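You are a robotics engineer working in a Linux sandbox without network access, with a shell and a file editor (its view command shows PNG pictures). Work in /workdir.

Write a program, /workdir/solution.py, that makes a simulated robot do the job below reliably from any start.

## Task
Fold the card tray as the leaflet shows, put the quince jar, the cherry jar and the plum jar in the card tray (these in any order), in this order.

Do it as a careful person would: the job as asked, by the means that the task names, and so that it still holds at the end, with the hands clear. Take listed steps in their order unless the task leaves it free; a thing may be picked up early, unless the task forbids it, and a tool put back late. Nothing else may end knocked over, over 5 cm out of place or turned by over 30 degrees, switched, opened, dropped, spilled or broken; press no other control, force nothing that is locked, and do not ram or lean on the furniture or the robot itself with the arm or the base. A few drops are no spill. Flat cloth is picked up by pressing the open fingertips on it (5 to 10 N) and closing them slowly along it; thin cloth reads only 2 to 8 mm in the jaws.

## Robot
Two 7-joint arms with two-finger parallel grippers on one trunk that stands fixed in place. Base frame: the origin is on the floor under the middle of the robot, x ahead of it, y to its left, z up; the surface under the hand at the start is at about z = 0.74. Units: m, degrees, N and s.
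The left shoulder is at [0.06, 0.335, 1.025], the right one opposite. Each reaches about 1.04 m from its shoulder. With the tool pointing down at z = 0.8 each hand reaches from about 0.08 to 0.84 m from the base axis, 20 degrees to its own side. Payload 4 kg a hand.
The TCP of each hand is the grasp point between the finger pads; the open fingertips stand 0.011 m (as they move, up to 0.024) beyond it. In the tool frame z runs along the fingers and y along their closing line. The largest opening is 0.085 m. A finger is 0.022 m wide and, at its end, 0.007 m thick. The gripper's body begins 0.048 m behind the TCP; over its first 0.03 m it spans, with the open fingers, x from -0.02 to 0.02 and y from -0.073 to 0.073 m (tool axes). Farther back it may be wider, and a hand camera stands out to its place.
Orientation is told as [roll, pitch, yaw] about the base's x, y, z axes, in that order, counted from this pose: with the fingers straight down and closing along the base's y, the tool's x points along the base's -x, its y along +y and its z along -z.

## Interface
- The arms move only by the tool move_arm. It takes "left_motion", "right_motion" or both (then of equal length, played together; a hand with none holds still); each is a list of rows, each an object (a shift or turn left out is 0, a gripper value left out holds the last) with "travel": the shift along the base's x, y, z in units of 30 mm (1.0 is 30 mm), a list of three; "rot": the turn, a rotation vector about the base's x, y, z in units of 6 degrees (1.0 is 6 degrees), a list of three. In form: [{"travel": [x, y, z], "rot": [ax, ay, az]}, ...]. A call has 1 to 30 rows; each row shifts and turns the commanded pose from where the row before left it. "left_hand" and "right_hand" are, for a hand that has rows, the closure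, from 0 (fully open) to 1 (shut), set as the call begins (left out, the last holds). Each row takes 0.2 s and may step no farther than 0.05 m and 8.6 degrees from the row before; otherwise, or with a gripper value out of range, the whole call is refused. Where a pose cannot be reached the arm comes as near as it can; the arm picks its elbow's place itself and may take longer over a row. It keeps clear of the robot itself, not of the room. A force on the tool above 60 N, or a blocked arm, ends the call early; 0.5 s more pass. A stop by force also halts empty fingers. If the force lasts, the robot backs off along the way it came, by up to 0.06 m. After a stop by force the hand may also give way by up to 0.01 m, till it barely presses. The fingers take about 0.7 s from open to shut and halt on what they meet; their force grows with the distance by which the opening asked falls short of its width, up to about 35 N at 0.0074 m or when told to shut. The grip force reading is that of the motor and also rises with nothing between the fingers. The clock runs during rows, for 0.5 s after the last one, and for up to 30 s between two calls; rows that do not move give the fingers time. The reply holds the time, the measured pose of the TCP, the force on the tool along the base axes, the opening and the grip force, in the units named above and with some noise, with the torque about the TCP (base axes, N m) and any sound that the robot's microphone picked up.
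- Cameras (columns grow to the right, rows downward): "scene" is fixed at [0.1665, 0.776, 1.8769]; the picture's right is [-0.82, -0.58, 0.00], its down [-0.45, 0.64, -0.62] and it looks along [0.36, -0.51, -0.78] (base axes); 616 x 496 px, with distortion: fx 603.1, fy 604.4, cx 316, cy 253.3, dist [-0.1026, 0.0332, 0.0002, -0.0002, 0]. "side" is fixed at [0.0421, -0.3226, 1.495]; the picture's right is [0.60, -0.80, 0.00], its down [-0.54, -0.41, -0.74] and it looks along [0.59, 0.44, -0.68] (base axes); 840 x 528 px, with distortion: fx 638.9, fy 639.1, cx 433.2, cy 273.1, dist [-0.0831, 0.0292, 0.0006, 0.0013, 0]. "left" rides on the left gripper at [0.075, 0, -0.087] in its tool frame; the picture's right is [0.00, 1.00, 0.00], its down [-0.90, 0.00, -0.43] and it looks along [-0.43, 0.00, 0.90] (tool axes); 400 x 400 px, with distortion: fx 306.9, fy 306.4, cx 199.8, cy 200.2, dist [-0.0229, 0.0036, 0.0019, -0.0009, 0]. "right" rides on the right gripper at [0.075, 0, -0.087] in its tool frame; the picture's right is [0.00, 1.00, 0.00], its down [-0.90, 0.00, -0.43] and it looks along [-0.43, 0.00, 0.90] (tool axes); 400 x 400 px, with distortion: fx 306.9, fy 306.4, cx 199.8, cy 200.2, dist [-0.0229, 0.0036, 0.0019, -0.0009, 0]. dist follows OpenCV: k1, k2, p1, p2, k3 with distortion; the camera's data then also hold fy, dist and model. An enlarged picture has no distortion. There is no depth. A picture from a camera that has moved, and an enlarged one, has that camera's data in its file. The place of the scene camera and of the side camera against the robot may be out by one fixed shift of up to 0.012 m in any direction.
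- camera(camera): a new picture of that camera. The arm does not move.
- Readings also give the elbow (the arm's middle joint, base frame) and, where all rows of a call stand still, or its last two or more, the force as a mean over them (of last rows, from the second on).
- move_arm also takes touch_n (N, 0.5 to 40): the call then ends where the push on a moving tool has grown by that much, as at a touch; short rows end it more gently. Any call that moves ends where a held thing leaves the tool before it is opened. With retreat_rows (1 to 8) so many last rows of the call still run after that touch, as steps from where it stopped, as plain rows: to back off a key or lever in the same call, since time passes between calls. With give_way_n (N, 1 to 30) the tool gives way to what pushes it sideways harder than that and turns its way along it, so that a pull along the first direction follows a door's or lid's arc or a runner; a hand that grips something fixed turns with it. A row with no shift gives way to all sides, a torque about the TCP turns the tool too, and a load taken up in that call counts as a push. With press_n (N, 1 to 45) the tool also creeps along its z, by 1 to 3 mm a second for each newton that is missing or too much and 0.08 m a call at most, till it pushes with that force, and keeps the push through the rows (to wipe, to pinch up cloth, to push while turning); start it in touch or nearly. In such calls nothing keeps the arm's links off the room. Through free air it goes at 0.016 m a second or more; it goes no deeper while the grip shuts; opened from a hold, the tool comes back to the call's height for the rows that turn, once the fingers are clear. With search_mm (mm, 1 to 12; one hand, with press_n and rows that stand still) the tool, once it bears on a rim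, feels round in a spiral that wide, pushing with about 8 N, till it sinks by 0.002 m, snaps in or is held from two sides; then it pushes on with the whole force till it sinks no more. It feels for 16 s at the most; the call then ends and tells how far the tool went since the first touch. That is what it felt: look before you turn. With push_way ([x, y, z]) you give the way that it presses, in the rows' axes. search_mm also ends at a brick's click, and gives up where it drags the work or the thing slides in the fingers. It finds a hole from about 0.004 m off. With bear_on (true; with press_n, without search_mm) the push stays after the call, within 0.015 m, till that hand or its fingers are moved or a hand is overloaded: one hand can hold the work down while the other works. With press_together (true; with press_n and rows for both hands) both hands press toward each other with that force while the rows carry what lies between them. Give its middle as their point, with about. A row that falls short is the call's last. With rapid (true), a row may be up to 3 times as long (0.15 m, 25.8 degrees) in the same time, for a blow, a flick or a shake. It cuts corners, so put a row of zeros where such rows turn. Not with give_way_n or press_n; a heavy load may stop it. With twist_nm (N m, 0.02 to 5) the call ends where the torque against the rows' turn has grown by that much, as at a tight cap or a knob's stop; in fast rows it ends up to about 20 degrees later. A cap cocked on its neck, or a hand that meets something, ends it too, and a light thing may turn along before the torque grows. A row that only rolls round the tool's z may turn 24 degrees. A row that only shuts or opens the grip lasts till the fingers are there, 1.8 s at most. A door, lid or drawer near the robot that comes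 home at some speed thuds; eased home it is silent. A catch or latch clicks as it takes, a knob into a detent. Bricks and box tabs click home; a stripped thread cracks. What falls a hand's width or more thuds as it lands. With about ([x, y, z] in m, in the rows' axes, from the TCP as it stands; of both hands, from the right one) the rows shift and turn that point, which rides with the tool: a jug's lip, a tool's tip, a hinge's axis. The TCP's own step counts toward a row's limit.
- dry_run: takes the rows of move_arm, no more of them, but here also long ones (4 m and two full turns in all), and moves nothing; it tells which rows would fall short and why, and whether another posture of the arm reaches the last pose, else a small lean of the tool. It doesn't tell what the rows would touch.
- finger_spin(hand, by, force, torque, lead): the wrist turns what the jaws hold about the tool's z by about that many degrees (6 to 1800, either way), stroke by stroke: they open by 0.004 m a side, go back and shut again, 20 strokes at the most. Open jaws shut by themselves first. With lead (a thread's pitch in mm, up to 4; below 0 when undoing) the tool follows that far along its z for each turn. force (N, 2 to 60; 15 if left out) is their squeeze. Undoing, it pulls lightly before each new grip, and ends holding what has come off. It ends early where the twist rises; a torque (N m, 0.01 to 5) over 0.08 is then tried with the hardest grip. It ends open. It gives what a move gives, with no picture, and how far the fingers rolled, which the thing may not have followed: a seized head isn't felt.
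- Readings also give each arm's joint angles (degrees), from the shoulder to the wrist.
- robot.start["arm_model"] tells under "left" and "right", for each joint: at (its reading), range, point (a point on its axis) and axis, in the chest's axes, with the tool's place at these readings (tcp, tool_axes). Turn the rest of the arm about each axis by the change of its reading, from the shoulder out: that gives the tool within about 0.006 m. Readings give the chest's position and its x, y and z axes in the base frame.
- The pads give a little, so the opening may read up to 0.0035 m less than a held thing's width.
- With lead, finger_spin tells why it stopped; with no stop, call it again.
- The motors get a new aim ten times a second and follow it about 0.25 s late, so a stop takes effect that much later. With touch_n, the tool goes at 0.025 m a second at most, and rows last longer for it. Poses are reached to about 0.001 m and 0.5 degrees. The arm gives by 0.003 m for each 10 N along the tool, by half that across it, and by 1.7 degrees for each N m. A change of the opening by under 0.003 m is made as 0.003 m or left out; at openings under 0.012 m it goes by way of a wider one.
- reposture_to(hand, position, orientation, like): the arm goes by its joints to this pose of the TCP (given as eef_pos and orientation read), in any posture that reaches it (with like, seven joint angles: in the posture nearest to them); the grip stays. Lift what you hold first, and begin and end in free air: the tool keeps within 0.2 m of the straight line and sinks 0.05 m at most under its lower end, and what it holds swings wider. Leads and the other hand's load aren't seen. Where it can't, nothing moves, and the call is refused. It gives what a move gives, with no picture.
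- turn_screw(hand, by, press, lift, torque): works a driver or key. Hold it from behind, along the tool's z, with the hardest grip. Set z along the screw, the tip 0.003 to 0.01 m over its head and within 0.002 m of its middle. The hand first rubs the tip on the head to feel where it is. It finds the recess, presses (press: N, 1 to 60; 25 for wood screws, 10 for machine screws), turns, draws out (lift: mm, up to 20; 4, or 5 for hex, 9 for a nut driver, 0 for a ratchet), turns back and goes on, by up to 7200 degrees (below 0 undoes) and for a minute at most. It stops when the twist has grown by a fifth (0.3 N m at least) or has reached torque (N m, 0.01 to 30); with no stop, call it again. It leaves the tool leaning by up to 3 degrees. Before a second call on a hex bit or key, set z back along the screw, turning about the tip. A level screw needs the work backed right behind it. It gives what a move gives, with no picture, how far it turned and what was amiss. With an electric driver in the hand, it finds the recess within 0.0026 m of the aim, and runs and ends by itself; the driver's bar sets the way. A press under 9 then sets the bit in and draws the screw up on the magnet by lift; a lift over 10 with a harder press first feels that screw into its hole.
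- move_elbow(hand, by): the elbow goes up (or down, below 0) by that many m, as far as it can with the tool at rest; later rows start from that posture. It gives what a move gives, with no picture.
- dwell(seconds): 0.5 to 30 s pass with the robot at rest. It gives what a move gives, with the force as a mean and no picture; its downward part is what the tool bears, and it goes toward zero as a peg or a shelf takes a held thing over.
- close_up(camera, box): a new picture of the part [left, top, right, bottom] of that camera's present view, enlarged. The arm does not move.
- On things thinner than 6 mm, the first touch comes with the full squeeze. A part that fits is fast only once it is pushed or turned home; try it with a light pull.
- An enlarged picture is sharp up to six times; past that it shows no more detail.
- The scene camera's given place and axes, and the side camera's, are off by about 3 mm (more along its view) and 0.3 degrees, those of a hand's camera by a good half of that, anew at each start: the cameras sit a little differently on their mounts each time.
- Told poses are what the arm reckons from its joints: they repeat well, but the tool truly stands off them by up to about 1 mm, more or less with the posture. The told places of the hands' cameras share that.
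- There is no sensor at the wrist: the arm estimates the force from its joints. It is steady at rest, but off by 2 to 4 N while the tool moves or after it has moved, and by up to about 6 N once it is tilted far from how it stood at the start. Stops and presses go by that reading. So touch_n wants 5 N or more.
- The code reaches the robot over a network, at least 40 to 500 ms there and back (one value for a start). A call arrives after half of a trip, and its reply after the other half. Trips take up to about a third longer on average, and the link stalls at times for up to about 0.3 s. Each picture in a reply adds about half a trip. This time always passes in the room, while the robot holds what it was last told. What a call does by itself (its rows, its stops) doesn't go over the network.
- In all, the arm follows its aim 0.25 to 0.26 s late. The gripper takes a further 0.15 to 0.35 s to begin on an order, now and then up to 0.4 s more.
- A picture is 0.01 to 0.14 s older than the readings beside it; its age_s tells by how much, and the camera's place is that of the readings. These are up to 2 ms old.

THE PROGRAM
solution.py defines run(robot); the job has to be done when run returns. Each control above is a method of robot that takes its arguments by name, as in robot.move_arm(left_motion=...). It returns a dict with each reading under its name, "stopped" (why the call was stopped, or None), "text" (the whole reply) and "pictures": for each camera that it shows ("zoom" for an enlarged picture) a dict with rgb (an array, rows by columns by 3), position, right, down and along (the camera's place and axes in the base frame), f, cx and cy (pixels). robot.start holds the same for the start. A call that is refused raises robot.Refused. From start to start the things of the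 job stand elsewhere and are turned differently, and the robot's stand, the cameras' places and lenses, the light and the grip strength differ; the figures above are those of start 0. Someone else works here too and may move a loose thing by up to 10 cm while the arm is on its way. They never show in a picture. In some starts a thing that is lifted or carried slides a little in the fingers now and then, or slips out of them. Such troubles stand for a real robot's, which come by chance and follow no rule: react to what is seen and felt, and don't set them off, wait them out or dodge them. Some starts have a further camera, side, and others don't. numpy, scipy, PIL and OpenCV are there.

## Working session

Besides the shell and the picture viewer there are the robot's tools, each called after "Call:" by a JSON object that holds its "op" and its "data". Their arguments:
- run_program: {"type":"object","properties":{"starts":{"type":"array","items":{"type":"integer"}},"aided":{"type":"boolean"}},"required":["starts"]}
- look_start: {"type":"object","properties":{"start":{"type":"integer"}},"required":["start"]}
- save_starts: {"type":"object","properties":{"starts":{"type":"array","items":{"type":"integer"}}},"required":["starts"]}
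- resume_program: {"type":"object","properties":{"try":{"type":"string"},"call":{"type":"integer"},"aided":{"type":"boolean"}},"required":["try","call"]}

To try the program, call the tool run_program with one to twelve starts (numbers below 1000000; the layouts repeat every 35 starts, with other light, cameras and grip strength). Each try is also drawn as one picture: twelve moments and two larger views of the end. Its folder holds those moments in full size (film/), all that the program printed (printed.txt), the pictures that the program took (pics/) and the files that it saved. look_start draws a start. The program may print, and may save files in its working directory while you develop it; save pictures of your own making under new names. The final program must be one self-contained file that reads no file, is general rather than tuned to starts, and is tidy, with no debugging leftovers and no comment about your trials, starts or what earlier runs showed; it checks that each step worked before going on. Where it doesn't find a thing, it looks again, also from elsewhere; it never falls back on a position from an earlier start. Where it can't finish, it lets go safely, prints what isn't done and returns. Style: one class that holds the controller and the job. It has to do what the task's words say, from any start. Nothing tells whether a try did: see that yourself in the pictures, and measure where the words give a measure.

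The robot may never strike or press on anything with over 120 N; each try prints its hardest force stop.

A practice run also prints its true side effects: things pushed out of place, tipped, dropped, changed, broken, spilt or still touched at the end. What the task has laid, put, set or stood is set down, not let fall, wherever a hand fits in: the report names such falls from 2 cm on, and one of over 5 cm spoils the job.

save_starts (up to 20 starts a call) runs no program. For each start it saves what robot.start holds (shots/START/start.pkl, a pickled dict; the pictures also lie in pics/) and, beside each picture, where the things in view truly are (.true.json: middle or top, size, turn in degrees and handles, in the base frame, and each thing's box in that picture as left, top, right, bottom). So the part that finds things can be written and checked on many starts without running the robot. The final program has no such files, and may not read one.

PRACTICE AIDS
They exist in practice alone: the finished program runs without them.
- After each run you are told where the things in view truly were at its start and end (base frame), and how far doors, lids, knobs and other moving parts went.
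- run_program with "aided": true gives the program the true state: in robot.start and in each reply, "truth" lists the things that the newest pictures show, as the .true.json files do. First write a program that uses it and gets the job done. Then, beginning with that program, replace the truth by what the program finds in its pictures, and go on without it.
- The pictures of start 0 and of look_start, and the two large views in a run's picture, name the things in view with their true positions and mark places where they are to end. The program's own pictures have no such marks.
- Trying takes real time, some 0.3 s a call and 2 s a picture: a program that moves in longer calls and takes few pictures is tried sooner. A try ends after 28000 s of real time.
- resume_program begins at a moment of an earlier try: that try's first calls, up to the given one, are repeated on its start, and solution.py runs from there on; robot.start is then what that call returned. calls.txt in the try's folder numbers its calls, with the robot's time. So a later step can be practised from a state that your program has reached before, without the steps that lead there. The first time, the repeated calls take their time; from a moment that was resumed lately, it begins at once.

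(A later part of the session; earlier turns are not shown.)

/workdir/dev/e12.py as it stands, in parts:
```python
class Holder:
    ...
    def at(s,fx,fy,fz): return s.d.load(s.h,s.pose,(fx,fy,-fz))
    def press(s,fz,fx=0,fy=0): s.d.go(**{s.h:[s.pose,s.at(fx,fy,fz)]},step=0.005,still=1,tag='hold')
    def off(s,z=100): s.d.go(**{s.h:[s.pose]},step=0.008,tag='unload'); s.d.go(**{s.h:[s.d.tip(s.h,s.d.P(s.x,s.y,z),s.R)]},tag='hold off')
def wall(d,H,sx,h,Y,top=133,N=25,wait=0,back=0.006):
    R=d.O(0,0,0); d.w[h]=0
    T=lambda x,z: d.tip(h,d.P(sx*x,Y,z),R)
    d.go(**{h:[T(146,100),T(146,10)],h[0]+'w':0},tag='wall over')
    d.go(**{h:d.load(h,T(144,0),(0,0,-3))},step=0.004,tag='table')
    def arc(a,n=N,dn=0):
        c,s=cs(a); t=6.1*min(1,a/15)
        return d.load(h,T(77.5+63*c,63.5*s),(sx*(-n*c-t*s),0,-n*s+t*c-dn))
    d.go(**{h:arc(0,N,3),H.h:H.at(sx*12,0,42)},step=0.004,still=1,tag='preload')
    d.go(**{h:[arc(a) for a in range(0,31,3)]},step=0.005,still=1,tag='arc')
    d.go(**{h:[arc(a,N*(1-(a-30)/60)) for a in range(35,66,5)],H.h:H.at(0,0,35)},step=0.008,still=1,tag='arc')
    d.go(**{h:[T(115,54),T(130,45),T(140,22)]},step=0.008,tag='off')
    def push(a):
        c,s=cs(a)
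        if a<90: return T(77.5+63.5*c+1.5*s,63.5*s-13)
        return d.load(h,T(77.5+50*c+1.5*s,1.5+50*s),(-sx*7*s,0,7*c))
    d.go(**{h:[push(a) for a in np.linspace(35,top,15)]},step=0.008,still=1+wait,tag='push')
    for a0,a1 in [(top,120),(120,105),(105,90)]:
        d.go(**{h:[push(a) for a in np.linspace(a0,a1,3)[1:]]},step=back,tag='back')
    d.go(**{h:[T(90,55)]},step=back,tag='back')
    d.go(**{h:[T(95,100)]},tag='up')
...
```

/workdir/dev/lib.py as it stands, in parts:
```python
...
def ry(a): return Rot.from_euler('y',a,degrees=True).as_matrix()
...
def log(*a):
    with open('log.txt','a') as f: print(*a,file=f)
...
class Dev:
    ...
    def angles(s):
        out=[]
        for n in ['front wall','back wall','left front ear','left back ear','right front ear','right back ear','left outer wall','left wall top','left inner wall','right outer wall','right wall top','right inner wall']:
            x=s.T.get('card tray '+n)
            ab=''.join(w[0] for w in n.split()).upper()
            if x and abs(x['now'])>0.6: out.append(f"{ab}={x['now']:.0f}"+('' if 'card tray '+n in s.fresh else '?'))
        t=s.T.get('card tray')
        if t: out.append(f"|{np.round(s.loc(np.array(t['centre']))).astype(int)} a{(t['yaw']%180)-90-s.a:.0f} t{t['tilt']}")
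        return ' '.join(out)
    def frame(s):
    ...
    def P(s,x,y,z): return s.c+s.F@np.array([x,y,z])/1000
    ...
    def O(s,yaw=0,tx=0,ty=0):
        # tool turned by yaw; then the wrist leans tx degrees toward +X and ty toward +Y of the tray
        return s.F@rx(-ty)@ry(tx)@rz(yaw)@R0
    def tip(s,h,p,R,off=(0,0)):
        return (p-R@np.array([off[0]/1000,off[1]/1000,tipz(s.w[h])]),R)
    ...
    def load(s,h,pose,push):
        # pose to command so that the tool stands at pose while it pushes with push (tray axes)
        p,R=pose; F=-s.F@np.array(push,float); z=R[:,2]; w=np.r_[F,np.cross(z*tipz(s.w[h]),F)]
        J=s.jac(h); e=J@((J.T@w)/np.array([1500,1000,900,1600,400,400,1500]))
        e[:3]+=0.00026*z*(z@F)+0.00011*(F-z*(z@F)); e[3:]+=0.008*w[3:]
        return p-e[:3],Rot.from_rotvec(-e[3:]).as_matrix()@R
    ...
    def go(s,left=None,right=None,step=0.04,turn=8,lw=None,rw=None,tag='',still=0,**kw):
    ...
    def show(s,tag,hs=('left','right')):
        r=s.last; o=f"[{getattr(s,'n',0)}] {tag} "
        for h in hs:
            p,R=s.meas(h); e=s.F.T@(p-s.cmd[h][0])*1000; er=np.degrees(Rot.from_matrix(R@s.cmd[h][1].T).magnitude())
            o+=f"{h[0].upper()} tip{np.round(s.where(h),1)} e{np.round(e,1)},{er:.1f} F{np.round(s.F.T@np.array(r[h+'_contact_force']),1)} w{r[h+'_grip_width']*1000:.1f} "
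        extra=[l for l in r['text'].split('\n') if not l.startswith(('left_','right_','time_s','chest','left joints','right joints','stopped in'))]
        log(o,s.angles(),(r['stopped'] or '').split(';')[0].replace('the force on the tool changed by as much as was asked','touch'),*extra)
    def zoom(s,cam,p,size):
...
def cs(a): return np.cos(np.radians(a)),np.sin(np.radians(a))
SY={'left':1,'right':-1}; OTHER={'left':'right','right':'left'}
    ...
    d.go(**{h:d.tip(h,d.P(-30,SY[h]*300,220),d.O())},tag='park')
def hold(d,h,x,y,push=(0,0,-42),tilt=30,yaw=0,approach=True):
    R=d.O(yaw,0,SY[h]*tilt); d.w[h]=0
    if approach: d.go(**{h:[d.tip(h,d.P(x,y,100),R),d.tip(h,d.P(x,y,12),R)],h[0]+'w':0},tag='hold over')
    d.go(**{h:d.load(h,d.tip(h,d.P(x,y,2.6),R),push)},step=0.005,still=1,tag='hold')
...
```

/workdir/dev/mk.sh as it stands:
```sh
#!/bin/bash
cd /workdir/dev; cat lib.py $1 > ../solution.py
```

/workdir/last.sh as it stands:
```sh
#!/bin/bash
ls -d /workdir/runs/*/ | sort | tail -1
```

Call:
{"op": "run_program", "data": {"starts": [20], "aided": true}}

```text
start 20: the program ran to its end; ended at 64 s after 29 calls; force stops 0; side effects: harvest is still touched; picture: runs/016_start20/film.png
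truly, at the start (base frame, m): card tray middle [0.498, 0.08, 0.741], turned -98.0 degrees; quince jar middle [0.54, 0.473, 0.776], turned -148.0 degrees; card tray inside top [0.502, 0.08, 0.743], turned -98.0 degrees; cherry jar middle [0.515, -0.421, 0.776], turned -160.0 degrees; plum jar middle [0.5, -0.311, 0.776], turned -101.0 degrees; card tray front wall middle [0.401, 0.095, 0.741], turned to 0.0 degrees (shut 90.0, open 0.0); card tray left front ear middle [0.424, 0.243, 0.741], turned to 0.0 degrees (shut 90.0, open 0.0); card tray left outer wall middle [0.52, 0.234, 0.741], turned to 0.0 degrees (shut 90.0, open 0.0); card tray right inner wall middle [0.465, -0.141, 0.741], turned to 0.0 degrees (shut 90.0, open 0.0); card tray left wall top middle [0.525, 0.268, 0.741], turned to 0.0 degrees (shut 90.0, open 0.0); card tray right wall top middle [0.47, -0.108, 0.741], turned to 0.0 degrees (shut 90.0, open 0.0); card tray back wall middle [0.595, 0.066, 0.741], turned to 0.0 degrees (shut 90.0, open 0.0); card tray left inner wall middle [0.53, 0.302, 0.741], turned to 0.0 degrees (shut 90.0, open 0.0); card tray left back ear middle [0.615, 0.215, 0.741], turned to 0.0 degrees (shut 90.0, open 0.0); card tray right outer wall middle [0.475, -0.073, 0.741], turned to 0.0 degrees (shut 90.0, open 0.0); card tray right front ear middle [0.38, -0.054, 0.741], turned to 0.0 degrees (shut 90.0, open 0.0)
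truly, at the end (base frame, m): card tray middle [0.495, 0.083, 0.741], turned -99.0 degrees; quince jar middle [0.54, 0.473, 0.776], turned -148.0 degrees; card tray inside top [0.499, 0.082, 0.743], turned -99.0 degrees; cherry jar middle [0.515, -0.421, 0.776], turned -160.0 degrees; plum jar middle [0.5, -0.311, 0.776], turned -101.0 degrees; card tray back wall middle [0.592, 0.068, 0.746], turned to 7.3 degrees (shut 90.0, open 0.0); card tray front wall middle [0.398, 0.098, 0.742], turned to 0.2 degrees (shut 90.0, open 0.0); card tray right back ear middle [0.568, -0.08, 0.745], turned to 0.1 degrees (shut 90.0, open 0.0); card tray left outer wall middle [0.519, 0.236, 0.742], turned to 0.1 degrees (shut 90.0, open 0.0); card tray left back ear middle [0.613, 0.216, 0.745], turned to 0.0 degrees (shut 90.0, open 0.0); card tray left front ear middle [0.422, 0.246, 0.742], turned to 0.0 degrees (shut 90.0, open 0.0); card tray right outer wall middle [0.471, -0.07, 0.742], turned to 0.1 degrees (shut 90.0, open 0.0); card tray left wall top middle [0.524, 0.27, 0.742], turned to 0.0 degrees (shut 90.0, open 0.0); card tray right wall top middle [0.466, -0.105, 0.742], turned to -0.0 degrees (shut 90.0, open 0.0); card tray right inner wall middle [0.461, -0.139, 0.742], turned to -0.0 degrees (shut 90.0, open 0.0); card tray left inner wall middle [0.529, 0.304, 0.742], turned to 0.0 degrees (shut 90.0, open 0.0)
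truly, parts that move: card tray front wall turns from 90 (shut) to 0 (open) degrees: 0 at the start, 0 to 0.2 on the way, 0.2 at the end; card tray left front ear turns from 90 (shut) to 0 (open) degrees: 0 at the start, 0 to 0 on the way, 0 at the end; card tray left outer wall turns from 90 (shut) to 0 (open) degrees: 0 at the start, 0 to 0.1 on the way, 0.1 at the end; card tray right inner wall turns from 90 (shut) to 0 (open) degrees: 0 at the start, 0 to 0 on the way, -0 at the end; card tray left wall top turns from 90 (shut) to 0 (open) degrees: 0 at the start, 0 to 0 on the way, 0 at the end; card tray right wall top turns from 90 (shut) to 0 (open) degrees: 0 at the start, 0 to 0 on the way, -0 at the end; card tray back wall turns from 90 (shut) to 0 (open) degrees: 0 at the start, 0 to 26.1 on the way, 7.3 at the end; card tray left inner wall turns from 90 (shut) to 0 (open) degrees: 0 at the start, 0 to 0 on the way, 0 at the end
```

```bash
cd /workdir; cut -c1-220 $(./last.sh)log.txt
```

```text
[0.498 0.08  0.74 ] -8.339976065723533
[1] hold over L tip[-0.3 14.7 14.6] e[-0.2 -0.3  0.6],0.2 F[-0.2  1.5  3.2] w0.0  |[0 0 1] a0 t0 
[2] hold L tip[ 0.  15.2  2.6] e[ 6.5 -3.7 17.2],1.6 F[ 1.9 -2.2 33.8] w0.0  |[0 0 1] a0 t0 
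[3] wall over R tip[-146.4  -10.1    9.1] e[-0.5 -0.1 -0.9],0.3 F[ 0.2 -0.2  0.2] w0.0  |[0 0 1] a0 t0 
[4] table R tip[-144.   -10.5   -0.2] e[0.  0.  1.4],0.3 F[ 0.8 -2.   5. ] w0.0  |[0 0 1] a0 t0 
[5] preload L tip[-0.1 15.4  2.6] e[14.2 -3.  19.2],2.6 F[13.2 -3.7 33.6] w0.0 R tip[-140.3  -10.5   -0.1] e[-17.1   2.7   0.2],2.0 F[-21.8  -1.    4.9] w0.0  |[0 0 1] a0 t0 
[6] arc R tip[-114.4  -14.3   28.4] e[ 0.1 -0.3 -0.8],0.3 F[1.7 1.  0.3] w0.0  |[3 1 1] a1 t0 
[7] arc L tip[-0.3 17.3  2.7] e[ 5.2 -1.  13.9],1.3 F[ 1.5  1.4 28.7] w0.0 R tip[-97.5 -12.7  53.8] e[-0.  -0.3 -0.6],0.3 F[-0.6  0.2 -0.4] w0.0  |[3 1 1] a1 t0 
[8] off R tip[-139.9  -10.3   20.8] e[ 0.2 -0.4 -1.2],0.3 F[0.6 0.1 1.1] w0.0  |[3 1 1] a1 t0 
[9] push R tip[-41.4 -11.3  34.4] e[-0.5  0.  -1.3],0.4 F[ 0.7 -0.6  0.7] w0.0  |[3 1 1] a1 t0 
[10] back R tip[-49.9 -11.7  42.3] e[-0.4 -0.3 -0.9],0.3 F[ 0.9 -0.6 -1.1] w0.0  |[3 1 1] a1 t0 
[11] back R tip[-61.4 -10.7  48.7] e[-0.2  0.5 -0.5],0.3 F[ 1.1 -0.9 -1.3] w0.0  |[3 1 1] a1 t0 
[12] back R tip[-74.5 -11.   51.1] e[-0.6 -0.1 -0.9],0.3 F[ 1.1 -0.  -1.1] w0.0  |[3 1 1] a1 t0 
[13] back R tip[-90.1 -10.4  54.1] e[-0.  -0.5 -0.9],0.2 F[ 2.3  0.  -0.4] w0.0  |[3 1 1] a1 t0 
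[14] up R tip[-95.4 -10.   99.4] e[-0.4 -0.  -0.6],0.2 F[ 0.1 -0.4  0.2] w0.0  |[3 1 1] a1 t0 
[15]  R tip[  0.1 -89.  128.9] e[ 0.1  0.9 -1.1],0.2 F[ 1.  -0.1 -0.7] w0.0  |[3 1 1] a1 t0 
[16] wall over R tip[146.9  -9.3   9.4] e[ 0.9  0.6 -0.6],0.2 F[-0.2 -0.6  0. ] w0.0  |[3 1 1] a1 t0 
[17] table R tip[143.6  -9.2   0.2] e[0.1 1.2 2.5],0.3 F[-0.2 -1.3  6.7] w0.0  |[3 1 1] a1 t0 
[18] preload L tip[-1.  17.4  2.6] e[-1.6 -2.  15.1],1.0 F[-9.7  1.7 34.1] w0.0 R tip[141.4 -10.2   0.3] e[19.4 -4.9  7.2],2.6 F[23.4  0.4  5.3] w0.0  |[1 1 1] a0 t0 
[19] arc R tip[130.9 -11.3  28. ] e[17.9 -5.1  6.3],2.3 F[22.6 -0.2  3.7] w0.0  BW=26 |[-2  3  1] a-1 t0 
[20] arc L tip[-2.5 18.6  2.7] e[ 3.2  0.3 13.7],1.0 F[-2.8  4.  29.4] w0.0 R tip[96.3 -8.4 49.9] e[ 0.6  0.6 -0.9],0.1 F[ 1.1 -1.2 -0.3] w0.0  BW=7 |[-3  3  1] a-1 t0 
[21] off R tip[140.6 -10.8  21.2] e[ 0.6 -0.7 -0.8],0.2 F[0.9 0.4 0.4] w0.0  BW=7 |[-3  3  1] a-1 t0 
[22] push R tip[39.9 -9.2 32. ] e[ 0.1  0.5 -1.5],0.3 F[ 1.5 -0.5  0.5] w0.0  BW=7 |[-3  3  1] a-1 t0 
[23] push R tip[39.9 -9.2 32. ] e[ 0.1  0.5 -1.5],0.3 F[ 1.5 -0.4  0.5] w0.0  BW=7 |[-3  3  1] a-1 t0 
[24] back R tip[48.9 -9.6 40.3] e[ 0.3 -0.1 -1.5],0.4 F[ 1.1 -1.7 -0.1] w0.0  BW=7 |[-3  3  1] a-1 t0 
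[25] back R tip[61.  -9.7 46.2] e[ 0.4 -0.6 -1.6],0.3 F[ 0.7  0.2 -0.5] w0.0  BW=7 |[-3  3  1] a-1 t0 
[26] back R tip[73.5 -8.4 48.7] e[-0.1  0.4 -2. ],0.3 F[-0.1  0.7  0.9] w0.0  BW=7 |[-3  3  1] a-1 t0 
[27] back R tip[ 90.  -10.3  53.5] e[ 0.2 -0.3 -1.5],0.4 F[-0.5 -0.4 -0.2] w0.0  BW=7 |[-3  3  1] a-1 t0 
[28] up R tip[ 94.3 -10.2  98.4] e[-0.5 -0.2 -1.6],0.5 F[ 1.8 -0.4 -0.8] w0.0  BW=7 |[-3  3  1] a-1 t0 
[29]  R tip[  95.6 -159.7  107.8] e[ 0.6  0.3 -2.2],0.1 F[ 0.7  0.7 -0.5] w0.0  BW=7 |[0 0 1] a0 t0 
[29] both L tip[ 0.9 16.   2.7] e[ 3.3  0.3 13.7],1.0 F[-2.5  4.1 29.3] w0.0 R tip[  95.6 -159.7  107.8] e[ 0.6  0.3 -2.2],0.1 F[ 0.7  0.7 -0.5] w0.0  BW=7 |[0 0 1] a0 t0 
```

```bash
cd /workdir; python3 - <<'EOF'
import re
s=open('dev/e12.py').read()
h=s[:s.index('def wall')]
lib=open('dev/lib.py').read()
lib=lib[:lib.index('def hold(')]+h
lib=lib.replace("out.append(f\"{ab}={x['now']:.0f}\"","out.append(f\"{ab}={x['now']:.1f}\"")
open('dev/lib.py','w').write(lib)
EOF
cat > dev/e13.py <<'EOF'
def probe(d,H,h,Y,N,L,ft,yaw=0,lean=0,top=24):
    sx=-1; R=d.O(yaw,lean,0); d.w[h]=0; hw=11 if yaw==0 else 7
    def T(x,z):  # x,z: the finger's near corner
        off=R@np.array([0,0,0.]); p=d.P(sx*x,Y,z)-d.F@ry(lean)@np.array([hw/1000,0,0])
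        return d.tip(h,p,R)
    d.go(**{h:[T(138,40),T(138,8)],h[0]+'w':0},tag='over')
    d.go(**{h:d.load(h,T(135,0),(0,0,-3))},step=0.004,tag='table')
    def arc(z,dn=0):
        a=np.degrees(np.arcsin(z/L)); c,s=cs(a); t=ft*min(1,a/15)
        return d.load(h,T(130-L+L*c-0.5,z),(sx*(-N*c-t*s),0,-N*s+t*c-dn))
    d.go(**{h:arc(0,3),H.h:H.at(sx*N*0.4,0,42)},step=0.004,still=1,tag='preload')
    for z in [3,6,10,16,top]:
        d.go(**{h:arc(z)},step=0.004,tag=f'z{z}')
    d.go(**{h:arc(top)},still=10,tag='wait')
    d.go(**{h:arc(2)},step=0.004,tag='down')
    d.go(**{h:T(138,3),H.h:H.at(0,0,42)},step=0.004,tag='off')
def run(robot):
    d=Dev(robot); d.frame(); log(d.c,d.a)
    H=Holder(d,'left',100,15); H.press(42)
    d.go(right=d.tip('right',d.P(-150,-10,100),d.O()),rw=0)
    probe(d,H,'right',-10,12,196,2)
    probe(d,H,'right',-10,12,196,2,lean=4)
    probe(d,H,'right',-10,6,196,2,lean=4)
    H.off(30)
    H=Holder(d,'left',0,15,over=False); H.press(45)
    probe(d,H,'right',-10,22,63.5,6,top=12)
    probe(d,H,'right',-10,22,63.5,6,lean=4,top=12)
EOF
dev/mk.sh e13.py
```

```text
(no output)
```

Call:
{"op": "run_program", "data": {"starts": [20], "aided": true}}

```text
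start 20: the program ran to its end; ended at 94 s after 62 calls; force stops 0; side effects: harvest is still touched; picture: runs/017_start20/film.png
truly, at the start (base frame, m): card tray middle [0.498, 0.08, 0.741], turned -98.0 degrees; quince jar middle [0.54, 0.473, 0.776], turned -148.0 degrees; card tray inside top [0.502, 0.08, 0.743], turned -98.0 degrees; cherry jar middle [0.515, -0.421, 0.776], turned -160.0 degrees; plum jar middle [0.5, -0.311, 0.776], turned -101.0 degrees; card tray front wall middle [0.401, 0.095, 0.741], turned to 0.0 degrees (shut 90.0, open 0.0); card tray left front ear middle [0.424, 0.243, 0.741], turned to 0.0 degrees (shut 90.0, open 0.0); card tray left outer wall middle [0.52, 0.234, 0.741], turned to 0.0 degrees (shut 90.0, open 0.0); card tray right inner wall middle [0.465, -0.141, 0.741], turned to 0.0 degrees (shut 90.0, open 0.0); card tray left wall top middle [0.525, 0.268, 0.741], turned to 0.0 degrees (shut 90.0, open 0.0); card tray right wall top middle [0.47, -0.108, 0.741], turned to 0.0 degrees (shut 90.0, open 0.0); card tray back wall middle [0.595, 0.066, 0.741], turned to 0.0 degrees (shut 90.0, open 0.0); card tray left inner wall middle [0.53, 0.302, 0.741], turned to 0.0 degrees (shut 90.0, open 0.0); card tray left back ear middle [0.615, 0.215, 0.741], turned to 0.0 degrees (shut 90.0, open 0.0); card tray right outer wall middle [0.475, -0.073, 0.741], turned to 0.0 degrees (shut 90.0, open 0.0); card tray right front ear middle [0.38, -0.054, 0.741], turned to 0.0 degrees (shut 90.0, open 0.0)
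truly, at the end (base frame, m): card tray middle [0.5, 0.081, 0.741], turned -98.0 degrees; quince jar middle [0.54, 0.473, 0.776], turned -148.0 degrees; card tray inside top [0.504, 0.08, 0.743], turned -98.0 degrees; cherry jar middle [0.515, -0.421, 0.776], turned -160.0 degrees; plum jar middle [0.5, -0.311, 0.776], turned -101.0 degrees; card tray front wall middle [0.403, 0.094, 0.743], turned to 2.7 degrees (shut 90.0, open 0.0); card tray back wall middle [0.597, 0.068, 0.742], turned to 0.0 degrees (shut 90.0, open 0.0); card tray left outer wall middle [0.521, 0.235, 0.742], turned to 0.5 degrees (shut 90.0, open 0.0); card tray right front ear middle [0.384, -0.055, 0.743], turned to -0.0 degrees (shut 90.0, open 0.0); card tray left front ear middle [0.424, 0.242, 0.743], turned to 0.0 degrees (shut 90.0, open 0.0); card tray left back ear middle [0.616, 0.217, 0.742], turned to 0.1 degrees (shut 90.0, open 0.0); card tray left wall top middle [0.525, 0.269, 0.742], turned to 0.0 degrees (shut 90.0, open 0.0); card tray right outer wall middle [0.479, -0.073, 0.742], turned to 0.4 degrees (shut 90.0, open 0.0); card tray left inner wall middle [0.53, 0.303, 0.742], turned to 0.0 degrees (shut 90.0, open 0.0); card tray right back ear middle [0.576, -0.08, 0.742], turned to 0.1 degrees (shut 90.0, open 0.0); card tray right wall top middle [0.475, -0.107, 0.742], turned to -0.0 degrees (shut 90.0, open 0.0)
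truly, parts that move: card tray front wall turns from 90 (shut) to 0 (open) degrees: 0 at the start, 0 to 15.8 on the way, 2.7 at the end; card tray left front ear turns from 90 (shut) to 0 (open) degrees: 0 at the start, 0 to 0 on the way, 0 at the end; card tray left outer wall turns from 90 (shut) to 0 (open) degrees: 0 at the start, 0 to 1.2 on the way, 0.5 at the end; card tray right inner wall turns from 90 (shut) to 0 (open) degrees: 0 at the start, 0 to 0 on the way, 0 at the end; card tray left wall top turns from 90 (shut) to 0 (open) degrees: 0 at the start, 0 to 0 on the way, 0 at the end; card tray right wall top turns from 90 (shut) to 0 (open) degrees: 0 at the start, 0 to 0 on the way, -0 at the end; card tray back wall turns from 90 (shut) to 0 (open) degrees: 0 at the start, 0 to 6.7 on the way, 0 at the end; card tray left inner wall turns from 90 (shut) to 0 (open) degrees: 0 at the start, 0 to 0 on the way, 0 at the end
```

```bash
cd /workdir; cut -c1-220 $(./last.sh)log.txt | sed 's/w0.0//g'
```

```text
[0.498 0.08  0.74 ] -8.339976065723533
[1] hold over L tip[100.1  14.3  14.3] e[ 0.1 -0.7  0.3],0.3 F[-1.7  0.5  3.7]   |[0 0 1] a0 t0 
[2] hold L tip[99.9 15.2  2.5] e[ 7.6 -4.6 22.8],1.8 F[-0.9 -2.4 37.6]   |[0 0 2] a0 t0 
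[3]  R tip[-149.3   -9.5   87.8] e[0.6 0.4 0.8],0.4 F[ 1.4 -0.7 -0.2]   |[0 0 2] a0 t0 
[4] over R tip[-149.2   -9.7    8.5] e[-0.3  0.2  0.5],0.4 F[ 0.6 -0.3 -0.6]   |[0 0 2] a0 t0 
[5] table R tip[-146.3   -9.8    0. ] e[-0.3  0.7  1.6],0.5 F[ 0.3 -0.2  1.5]   |[0 0 2] a0 t0 
[6] preload L tip[99.8 15.3  2.5] e[10.7 -4.  23.7],2.2 F[ 5.1 -2.5 37.2]  R tip[-140.6  -10.3   -0.1] e[-8.2  1.6  0.9],1.1 F[-11.2  -0.5   4.7]   |[0 0 2] a0 t0 
[7] z3 R tip[-140.6  -10.2    1.9] e[-8.4  1.2 -1.7],1.3 F[-9.5 -0.7 -0.1]   |[0 0 2] a0 t1 
[8] z6 R tip[-140.5  -10.2    4.7] e[-8.3  1.2 -1.9],1.3 F[-9.5 -0.7 -0.2]   BW=1.4 |[0 0 3] a0 t1 
[9] z10 R tip[-140.3  -10.2    8.8] e[-8.3  1.2 -1.7],1.3 F[-9.3 -0.9 -1.7]   BW=2.5 |[0 0 4] a0 t3 
[10] z16 R tip[-139.9  -10.4   14.7] e[-8.3  0.9 -1.7],1.1 F[-9.7 -1.2 -1.7]   FW=1.1 BW=4.0 LOW=0.7 |[0 0 6] a0 t4 
[11] z24 R tip[-139.1  -10.1   22.8] e[-8.3  1.3 -1.5],1.1 F[-10.2  -0.2  -0.8]   FW=1.9 BW=6.1 LOW=1.1 ROW=1.0 |[0 0 9] a0 t6 
[12] wait R tip[-139.   -10.1   23.3] e[-8.2  1.3 -1. ],1.1 F[-10.3  -0.4  -0.9]   FW=2.0 BW=6.2 LOW=1.1 ROW=1.0 |[0 0 9] a0 t6 
[13] down R tip[-140.5  -10.3    1.8] e[-8.3  1.  -0.7],1.1 F[-10.2  -1.5   1.4]   FW=1.6 LOW=0.8 ROW=0.8 |[0 0 2] a0 t0 
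[14] off L tip[99.9 15.3  2.5] e[ 7.9 -4.5 22.8],1.7 F[ 1.4 -2.5 37.5]  R tip[-148.5   -9.     3.8] e[0.5 1.  0.8],0.1 F[ 1.  -0.7 -1.3]   FW=1.2 LOW=0.8 ROW=0.8 |[0 0 2] a0 t0 
[15] over R tip[-148.6   -9.5   10. ] e[0.4 0.6 1.2],0.2 F[ 0.3 -0.2  0.6]   FW=1.2 LOW=0.8 ROW=0.8 |[0 0 2] a0 t0 
[16] table R tip[-145.6   -9.2    0.6] e[0.5 1.5 1.4],0.2 F[ 0.1 -1.2  3.1]   FW=1.2 LOW=0.8 ROW=0.8 |[0 0 2] a0 t0 
[17] preload L tip[99.9 15.4  2.5] e[10.7 -3.9 23.7],2.3 F[ 5.7 -2.6 37.1]  R tip[-140.8  -10.7    0.5] e[-8.6  1.1  0.7],1.1 F[-10.7  -1.8   4.7]   FW=1.2 LOW=0.8 ROW=0.8 |[0 0 2] a0 t0 
[18] z3 R tip[-140.8  -10.6    2.9] e[-8.6  0.6 -1.5],1.3 F[-11.   -0.5   0.6]   FW=1.2 BW=0.7 LOW=0.8 ROW=0.8 |[0 0 2] a0 t1 
[19] z6 R tip[-140.6  -10.5    5.9] e[-8.4  0.8 -1.4],1.4 F[-11.8  -0.3   0.1]   FW=1.2 BW=1.6 LOW=0.8 ROW=0.8 |[0 0 3] a0 t2 
[20] z10 R tip[-140.5  -10.6    9.4] e[-8.6  0.7 -1.8],1.4 F[-11.8  -1.4  -1. ]   FW=1.2 BW=2.7 LOW=0.8 ROW=0.8 |[0 0 5] a0 t3 
[21] z16 R tip[-139.8  -10.4   16. ] e[-8.3  1.  -1.2],1.3 F[-11.7  -1.   -2. ]   FW=1.6 BW=4.4 LOW=0.8 ROW=0.8 |[0 0 7] a0 t4 
[22] z24 R tip[-139.   -10.6   23.8] e[-8.3  0.8 -1.2],1.4 F[-11.1  -1.5  -1.1]   FW=2.3 BW=6.5 LOW=1.2 ROW=1.1 |[0 0 9] a0 t6 
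[23] wait R tip[-139.   -10.7   24.4] e[-8.3  0.7 -0.6],1.4 F[-11.6  -2.1  -1.2]   FW=2.4 BW=6.6 LOW=1.2 ROW=1.1 |[0 0 9] a0 t7 
[24] down R tip[-140.5  -10.6    2.5] e[-8.3  0.7 -0.8],1.4 F[-12.   -0.4   1.3]   FW=2.4 LOW=0.8 ROW=0.8 |[0 0 2] a0 t0 
[25] off L tip[100.   15.4   2.5] e[ 8.  -4.3 22.8],1.8 F[ 1.  -2.7 37.5]  R tip[-148.2   -9.1    4.6] e[0.6 0.9 0.8],0.4 F[2.3 0.  2.2]   FW=1.1 LOW=0.8 ROW=0.8 |[0 0 2] a0 t0 
[26] over R tip[-148.7   -9.2    9.4] e[0.3 0.8 0.6],0.2 F[ 1.  -0.1  0.1]   FW=1.1 LOW=0.8 ROW=0.8 |[0 0 2] a0 t0 
[27] table R tip[-145.4   -9.7    0.5] e[0.7 0.9 1.3],0.1 F[-1.2 -0.2  2. ]   FW=1.1 LOW=0.8 ROW=0.8 |[0 0 2] a0 t0 
[28] preload L tip[100.   15.5   2.5] e[ 9.4 -4.1 23.3],2.0 F[ 2.4 -1.7 37.1]  R tip[-141.    -9.7    0.7] e[-4.6  1.4  1.2],0.5 F[-7.3  0.1  3.3]   FW=1.1 LOW=0.8 ROW=0.8 |[0 0 2] a0 t0 
[29] z3 R tip[-140.7   -9.8    3.1] e[-4.3  0.8 -1. ],0.7 F[-7.8 -0.6 -0.6]   FW=1.1 BW=0.8 LOW=0.8 ROW=0.8 |[0 0 2] a0 t1 
[30] z6 R tip[-140.7   -9.7    6.5] e[-4.4  0.9 -0.6],0.7 F[-6.7 -0.9  0.1]   FW=1.1 BW=1.7 LOW=0.8 ROW=0.8 |[0 0 4] a0 t2 
[31] z10 R tip[-140.5   -9.9   10.4] e[-4.4  0.7 -0.7],0.7 F[-7.6 -1.2 -0.3]   FW=1.1 BW=2.9 LOW=0.8 ROW=0.8 |[0 0 5] a0 t3 
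[32] z16 R tip[-139.9   -9.8   16.6] e[-4.2  0.8 -0.6],0.7 F[-7.2  0.1 -1. ]   FW=1.3 BW=4.7 LOW=0.8 ROW=0.8 |[0 0 7] a0 t5 
[33] z24 R tip[-139.1  -10.    24.1] e[-4.3  0.6 -1.1],0.7 F[-6.1 -0.8 -0.9]   FW=2.0 BW=6.6 LOW=1.2 ROW=1.1 |[0 0 9] a0 t7 
[34] wait R tip[-139.   -10.    24.3] e[-4.2  0.6 -0.9],0.8 F[-6.2 -0.9 -0.9]   FW=2.0 BW=6.7 LOW=1.2 ROW=1.1 |[0 0 9] a0 t7 
[35] down R tip[-140.5   -9.9    3. ] e[-4.2  0.7 -0.1],0.6 F[-4.8  0.5  0.7]   FW=2.0 LOW=0.8 ROW=0.8 |[0 0 2] a0 t0 
[36] off L tip[100.   15.4   2.5] e[ 8.1 -4.3 22.8],1.8 F[ 1.2 -2.6 37.2]  R tip[-148.6   -9.5    4.3] e[0.3 0.5 0.5],0.3 F[ 1.7 -1.1 -0.1]   FW=1.2 LOW=0.8 ROW=0.8 |[0 0 2] a0 t0 
[37] unload L tip[100.1  14.2   5.6] e[ 0.2 -0.7 -0.6],0.3 F[-1.   1.3  3.6]   FW=1.2 LOW=0.8 ROW=0.8 |[0 0 2] a0 t0 
[38] hold off L tip[100.1  14.9  30.1] e[ 0.2 -0.   0.1],0.3 F[-0.9  0.9  1.9]   FW=1.2 LOW=0.8 ROW=0.8 |[0 0 2] a0 t0 
[39] hold over L tip[ 0.  14.9 14. ] e[ 0.  -0.1 -0.1],0.3 F[1.4 0.3 2.8]   FW=1.2 LOW=0.8 ROW=0.8 |[0 0 2] a0 t0 
[40] hold L tip[-0.  15.3  2.3] e[ 7.  -4.  18.4],1.8 F[ 1.1 -2.3 39.6]   FW=1.2 LOW=0.8 ROW=0.8 |[0 0 1] a0 t0 
[41] over R tip[-149.1   -9.4    8. ] e[-0.   0.7  0. ],0.1 F[1.1 1.9 0. ]   FW=1.2 LOW=0.8 ROW=0.8 |[0 0 1] a0 t0 
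[42] table R tip[-147.2   -9.8   -0.2] e[-1.   0.8  1.4],0.1 F[ 0.1 -1.   3.8]   FW=1.2 LOW=0.8 ROW=0.8 |[0 0 1] a0 t0 
[43] preload L tip[-0.  15.3  2.4] e[12.4 -3.3 18.6],2.1 F[ 9.1 -4.  36.5]  R tip[-140.4  -10.1    0. ] e[-15.1   2.7   0.5],1.8 F[-20.7  -0.3   5. ]   FW=1.1 LOW=0.8 ROW=0.8 |[0 1 1] a0 t0 
[44] z3 R tip[-140.2  -10.     1.6] e[-15.    2.4  -2.6],2.0 F[-19.    2.   -1.1]   FW=2.7 LOW=0.8 ROW=0.8 |[0 1 1] a0 t0 
[45] z6 R tip[-140.1  -10.2    4.4] e[-15.3   2.1  -2.8],2.0 F[-18.8   1.8  -1.9]   FW=5.3 LOW=0.8 ROW=0.8 |[0 1 1] a0 t0 
[46] z10 R tip[-139.5  -10.1    8.9] e[-15.2   2.3  -2.3],2.1 F[-17.5   2.6  -2.8]   FW=9.2 LOW=0.8 ROW=0.8 |[0 1 1] a0 t0 
[47] z16 R tip[-136.5  -10.8   14.5] e[-14.    1.6  -2.8],1.6 F[-17.6   0.3  -1.6]   FW=14.5 |[2 1 1] a0 t0 
[48] z12 R tip[-137.2  -10.7   11.1] e[-13.5   1.7  -2.2],1.6 F[-16.5   0.1  -0.2]   FW=11.4 |[2 1 1] a0 t0 
[49] wait R tip[-137.1  -10.7   11.1] e[-13.4   1.7  -2.2],1.6 F[-16.5   0.2  -0.3]   FW=11.4 |[2 1 1] a0 t0 
[50] down R tip[-138.3  -10.6    1.5] e[-13.4   1.8  -1.7],1.4 F[-15.4  -1.7   2.5]   FW=2.5 |[2 1 1] a0 t0 
[51] off L tip[ 0.7 16.1  2.6] e[ 7.5 -2.8 17.3],1.6 F[ 1.6 -1.2 35.8]  R tip[-148.6   -9.9    3.1] e[0.2 0.2 0.1],0.4 F[ 2.  -0.8  0.2]   FW=1.2 |[2 1 1] a0 t0 
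[52] over R tip[-148.2   -9.5    9.2] e[0.7 0.4 0.4],0.4 F[ 1.4 -0.6  1.5]   FW=1.2 |[2 1 1] a0 t0 
[53] table R tip[-146.4   -9.8    0.6] e[-0.4  0.7  1.4],0.3 F[-1.  -1.4  3.5]   FW=1.2 |[2 1 1] a0 t0 
[54] preload L tip[ 0.6 16.2  2.6] e[12.9 -2.3 18.8],2.4 F[ 9.7 -2.2 36.2]  R tip[-138.5  -10.9    0.8] e[-13.2   1.8   0.5],1.7 F[-17.4  -0.8   2.8]   FW=1.2 |[2 1 1] a0 t0 
[55] z3 R tip[-138.3  -10.9    2.8] e[-13.3   1.2  -2.1],2.0 F[-17.9   0.1  -1.3]   FW=3.3 |[2 1 1] a0 t0 
[56] z6 R tip[-138.1  -10.8    6. ] e[-13.3   1.3  -1.9],2.0 F[-17.5   0.2  -1.4]   FW=6.0 |[2 1 1] a0 t0 
[57] z10 R tip[-137.7  -11.     9.4] e[-13.6   1.2  -2.5],2.0 F[-17.6  -1.5  -2.6]   FW=9.3 |[2 1 1] a0 t0 
[58] z16 R tip[-136.2  -11.    16.5] e[-13.7   1.3  -1.4],1.8 F[-16.7  -0.4  -1.8]   FW=15.8 |[2 1 1] a0 t0 
[59] z12 R tip[-137.   -10.9   13.3] e[-13.4   1.4  -0.6],1.7 F[-17.   -1.7   0.4]   FW=12.8 |[2 1 1] a0 t0 
[60] wait R tip[-137.   -10.8   13.2] e[-13.4   1.5  -0.7],1.7 F[-17.   -1.5   0.4]   FW=12.7 |[2 1 1] a0 t0 
[61] down R tip[-138.3  -11.     3.1] e[-13.3   1.3  -0.8],1.6 F[-17.8  -0.2   1.5]   FW=3.4 |[2 1 1] a0 t0 
[62] off L tip[ 0.7 16.2  2.6] e[ 7.5 -2.7 17.3],1.8 F[ 1.  -0.9 36.3]  R tip[-148.7   -8.6    4.6] e[0.1 1.5 0.8],0.4 F[ 1.  -1.4  0.1]   FW=2.7 |[2 1 1] a0 t0 
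```

```bash
cd /workdir; cat >> dev/lib.py <<'EOF'
def lever(d,H,h,sx,Y,top=48,N=12,th0=0):
    R=d.O(0,0,0); d.w[h]=0
    T=lambda x,z: d.tip(h,d.P(sx*(x+11),Y,z),R)
    c0,s0=cs(th0); x0=66.5+63.5*c0; z0=63.5*s0; m=max(0,z0-6)
    L=np.hypot(x0+66.5,z0); a0=np.degrees(np.arctan2(z0,x0+66.5))
    d.go(**{h:[T(x0+7,110),T(x0+7,10)],h[0]+'w':0},tag='lever over')
    if th0==0: d.go(**{h:d.load(h,T(x0+4,0),(0,0,-3))},step=0.004,tag='table')
    def arc(a,n=N,dn=0,gap=0):
        c,s=cs(a+a0); t=2.2*min(1,a/15)
        return d.load(h,T(-66.5+(L-0.5+gap)*c,L*s-m),(sx*(-n*c-t*s),0,-n*s+t*c-dn))
    d.go(**{h:arc(0,N,3*(th0==0)),H.h:H.at(sx*N*0.4,0,35)},step=0.004,still=1,tag='preload')
    d.go(**{h:[arc(a) for a in np.linspace(0,15,11)]},step=0.006,tag='arc')
    d.go(**{h:[arc(a) for a in np.linspace(15,top,15)]},step=0.01,tag='arc')
    d.go(**{h:[arc(a) for a in np.linspace(top,20,15)]},step=0.01,tag='arc back')
    d.go(**{h:[arc(20,0,0,15)],H.h:H.at(0,0,20)},step=0.005,tag='off')
    d.go(**{h:[T(150,130)]},tag='up')
    d.go(**{H.h:[H.pose,d.tip(H.h,d.P(H.x,H.y,35),H.R)]},step=0.004,tag='rock')
def wall(d,H,sx,h,Y,th0=20,top=133,back=0.006,wait=0):
    R=d.O(0,0,0); d.w[h]=0
    T=lambda x,z: d.tip(h,d.P(sx*(x+11),Y,z),R)
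    def push(a,f=1):
        c,s=cs(a)
        if a<90: return d.load(h,T(66.5+63.5*c+1.5*s,63.5*s-13),(-sx*f*0.39/(0.0635*s+0.02*c),0,0))
        return d.load(h,T(66.5+50*c+1.5*s,1.5+50*s),(-sx*7*s*f,0,7*c*f))
    d.go(**{h:[T(136,110),T(136,max(4,63.5*cs(th0)[1]-13))],h[0]+'w':0},tag='wall over')
    d.go(**{h:[push(a) for a in np.linspace(th0,60,9)]},step=0.008,tag='push')
    d.go(**{h:[push(a) for a in np.linspace(60,top,12)]},step=0.008,still=1+wait,tag='push')
    d.go(**{h:[push(a,(a-85)/(top-85)) for a in np.linspace(top,85,9)]+[T(80,52)]},step=back,tag='back')
    d.go(**{h:[T(84,110)]},tag='up')
def ear(d,sx,h,top=135,r=44,z=35):
    sy=SY[h]; R=d.O(0,0,0); d.w[h]=0
    def at(a,z=z,gap=0):
        c,s=cs(a)
        x=66.5-r*s+1.5*c+11*np.clip(c*4,-1,1)+gap*c; y=120+r*c+1.5*s+12.5*np.clip(s*4,-1,1)+gap*s
        return d.tip(h,d.P(sx*x,sy*y,z),R)
    d.go(**{h:[at(0,110,20),at(0,z,20)]},tag='ear over')
    d.go(**{h:[at(a) for a in np.linspace(0,60,8)]},step=0.01,tag='ear push')
    d.go(**{h:[at(a) for a in np.linspace(60,top,10)]},step=0.01,still=1,tag='ear push')
    d.go(**{h:[at(a) for a in np.linspace(top,80,10)]+[at(75,z,5)]},step=0.006,tag='ear back')
    d.go(**{h:[at(75,110,5)]},tag='ear up')
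def ang(d,n): return d.T['card tray '+n]['now']
EOF
cat > dev/e14.py <<'EOF'
def run(robot):
    d=Dev(robot); d.frame(); log(d.c,d.a)
    H=Holder(d,'left',100,25); H.press(35)
    lever(d,H,'right',-1,-20)
    d.go(right=d.tip('right',d.P(0,-140,150),d.O()),left=d.tip('left',d.P(0,100,150),H.R)); d.frame()
    H=Holder(d,'left',-100,25); H.press(35)
    lever(d,H,'right',1,-20,N=7,th0=ang(d,'back wall'))
    d.go(right=d.tip('right',d.P(150,-60,150),d.O()),left=d.tip('left',d.P(0,25,100),H.R)); d.frame()
    H=Holder(d,'left',0,25); H.press(35)
    wall(d,H,1,'right',-20,ang(d,'back wall'))
    d.go(right=d.tip('right',d.P(0,-120,130),d.O()))
    wall(d,H,-1,'right',-20,ang(d,'front wall'),wait=15)
    d.frame()
    d.go(right=d.tip('right',d.P(-95,-160,110),d.O()))
    ear(d,-1,'right'); ear(d,1,'right')
    d.zoom('scene',d.P(0,-120,40),0.3); d.zoom('side',d.P(0,-120,40),0.3)
    d.show('both')
EOF
dev/mk.sh e14.py
```

```text
(no output)
```

Call:
{"op": "run_program", "data": {"starts": [20], "aided": true}}

```text
start 20: the program ran to its end; ended at 116 s after 49 calls; force stops 0; side effects: harvest is still touched; picture: runs/018_start20/film.png
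truly, at the start (base frame, m): card tray middle [0.498, 0.08, 0.741], turned -98.0 degrees; quince jar middle [0.54, 0.473, 0.776], turned -148.0 degrees; card tray inside top [0.502, 0.08, 0.743], turned -98.0 degrees; cherry jar middle [0.515, -0.421, 0.776], turned -160.0 degrees; plum jar middle [0.5, -0.311, 0.776], turned -101.0 degrees; card tray front wall middle [0.401, 0.095, 0.741], turned to 0.0 degrees (shut 90.0, open 0.0); card tray left front ear middle [0.424, 0.243, 0.741], turned to 0.0 degrees (shut 90.0, open 0.0); card tray left outer wall middle [0.52, 0.234, 0.741], turned to 0.0 degrees (shut 90.0, open 0.0); card tray right inner wall middle [0.465, -0.141, 0.741], turned to 0.0 degrees (shut 90.0, open 0.0); card tray left wall top middle [0.525, 0.268, 0.741], turned to 0.0 degrees (shut 90.0, open 0.0); card tray right wall top middle [0.47, -0.108, 0.741], turned to 0.0 degrees (shut 90.0, open 0.0); card tray back wall middle [0.595, 0.066, 0.741], turned to 0.0 degrees (shut 90.0, open 0.0); card tray left inner wall middle [0.53, 0.302, 0.741], turned to 0.0 degrees (shut 90.0, open 0.0); card tray left back ear middle [0.615, 0.215, 0.741], turned to 0.0 degrees (shut 90.0, open 0.0); card tray right outer wall middle [0.475, -0.073, 0.741], turned to 0.0 degrees (shut 90.0, open 0.0); card tray right front ear middle [0.38, -0.054, 0.741], turned to 0.0 degrees (shut 90.0, open 0.0)
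truly, at the end (base frame, m): card tray middle [0.498, 0.081, 0.741], turned -99.0 degrees; quince jar middle [0.54, 0.473, 0.776], turned -148.0 degrees; card tray inside top [0.502, 0.08, 0.743], turned -99.0 degrees; cherry jar middle [0.515, -0.421, 0.776], turned -160.0 degrees; plum jar middle [0.5, -0.311, 0.776], turned -101.0 degrees; card tray front wall middle [0.423, 0.092, 0.772], turned to 73.2 degrees (shut 90.0, open 0.0); card tray back wall middle [0.575, 0.069, 0.771], turned to 67.9 degrees (shut 90.0, open 0.0); card tray right back ear middle [0.53, -0.059, 0.78], turned to 63.9 degrees (shut 90.0, open 0.0); card tray left outer wall middle [0.521, 0.234, 0.742], turned to 0.0 degrees (shut 90.0, open 0.0); card tray right front ear middle [0.429, -0.043, 0.778], turned to 65.7 degrees (shut 90.0, open 0.0); card tray left front ear middle [0.445, 0.24, 0.77], turned to -1.3 degrees (shut 90.0, open 0.0); card tray left back ear middle [0.598, 0.217, 0.769], turned to -1.4 degrees (shut 90.0, open 0.0); card tray right outer wall middle [0.474, -0.072, 0.742], turned to 0.0 degrees (shut 90.0, open 0.0); card tray right wall top middle [0.469, -0.107, 0.742], turned to -0.0 degrees (shut 90.0, open 0.0); card tray left wall top middle [0.526, 0.269, 0.742], turned to -0.0 degrees (shut 90.0, open 0.0); card tray right inner wall middle [0.464, -0.141, 0.742], turned to -0.0 degrees (shut 90.0, open 0.0)
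truly, parts that move: card tray front wall turns from 90 (shut) to 0 (open) degrees: 0 at the start, 0 to 135.1 on the way, 73.2 at the end; card tray left front ear turns from 90 (shut) to 0 (open) degrees: 0 at the start, -1.6 to 0.1 on the way, -1.3 at the end; card tray left outer wall turns from 90 (shut) to 0 (open) degrees: 0 at the start, 0 to 3 on the way, 0 at the end; card tray right inner wall turns from 90 (shut) to 0 (open) degrees: 0 at the start, 0 to 0 on the way, -0 at the end; card tray left wall top turns from 90 (shut) to 0 (open) degrees: 0 at the start, 0 to 0 on the way, -0 at the end; card tray right wall top turns from 90 (shut) to 0 (open) degrees: 0 at the start, 0 to 0 on the way, -0 at the end; card tray back wall turns from 90 (shut) to 0 (open) degrees: 0 at the start, 0 to 134.9 on the way, 67.9 at the end; card tray left inner wall turns from 90 (shut) to 0 (open) degrees: 0 at the start, 0 to 0 on the way, -0 at the end
```

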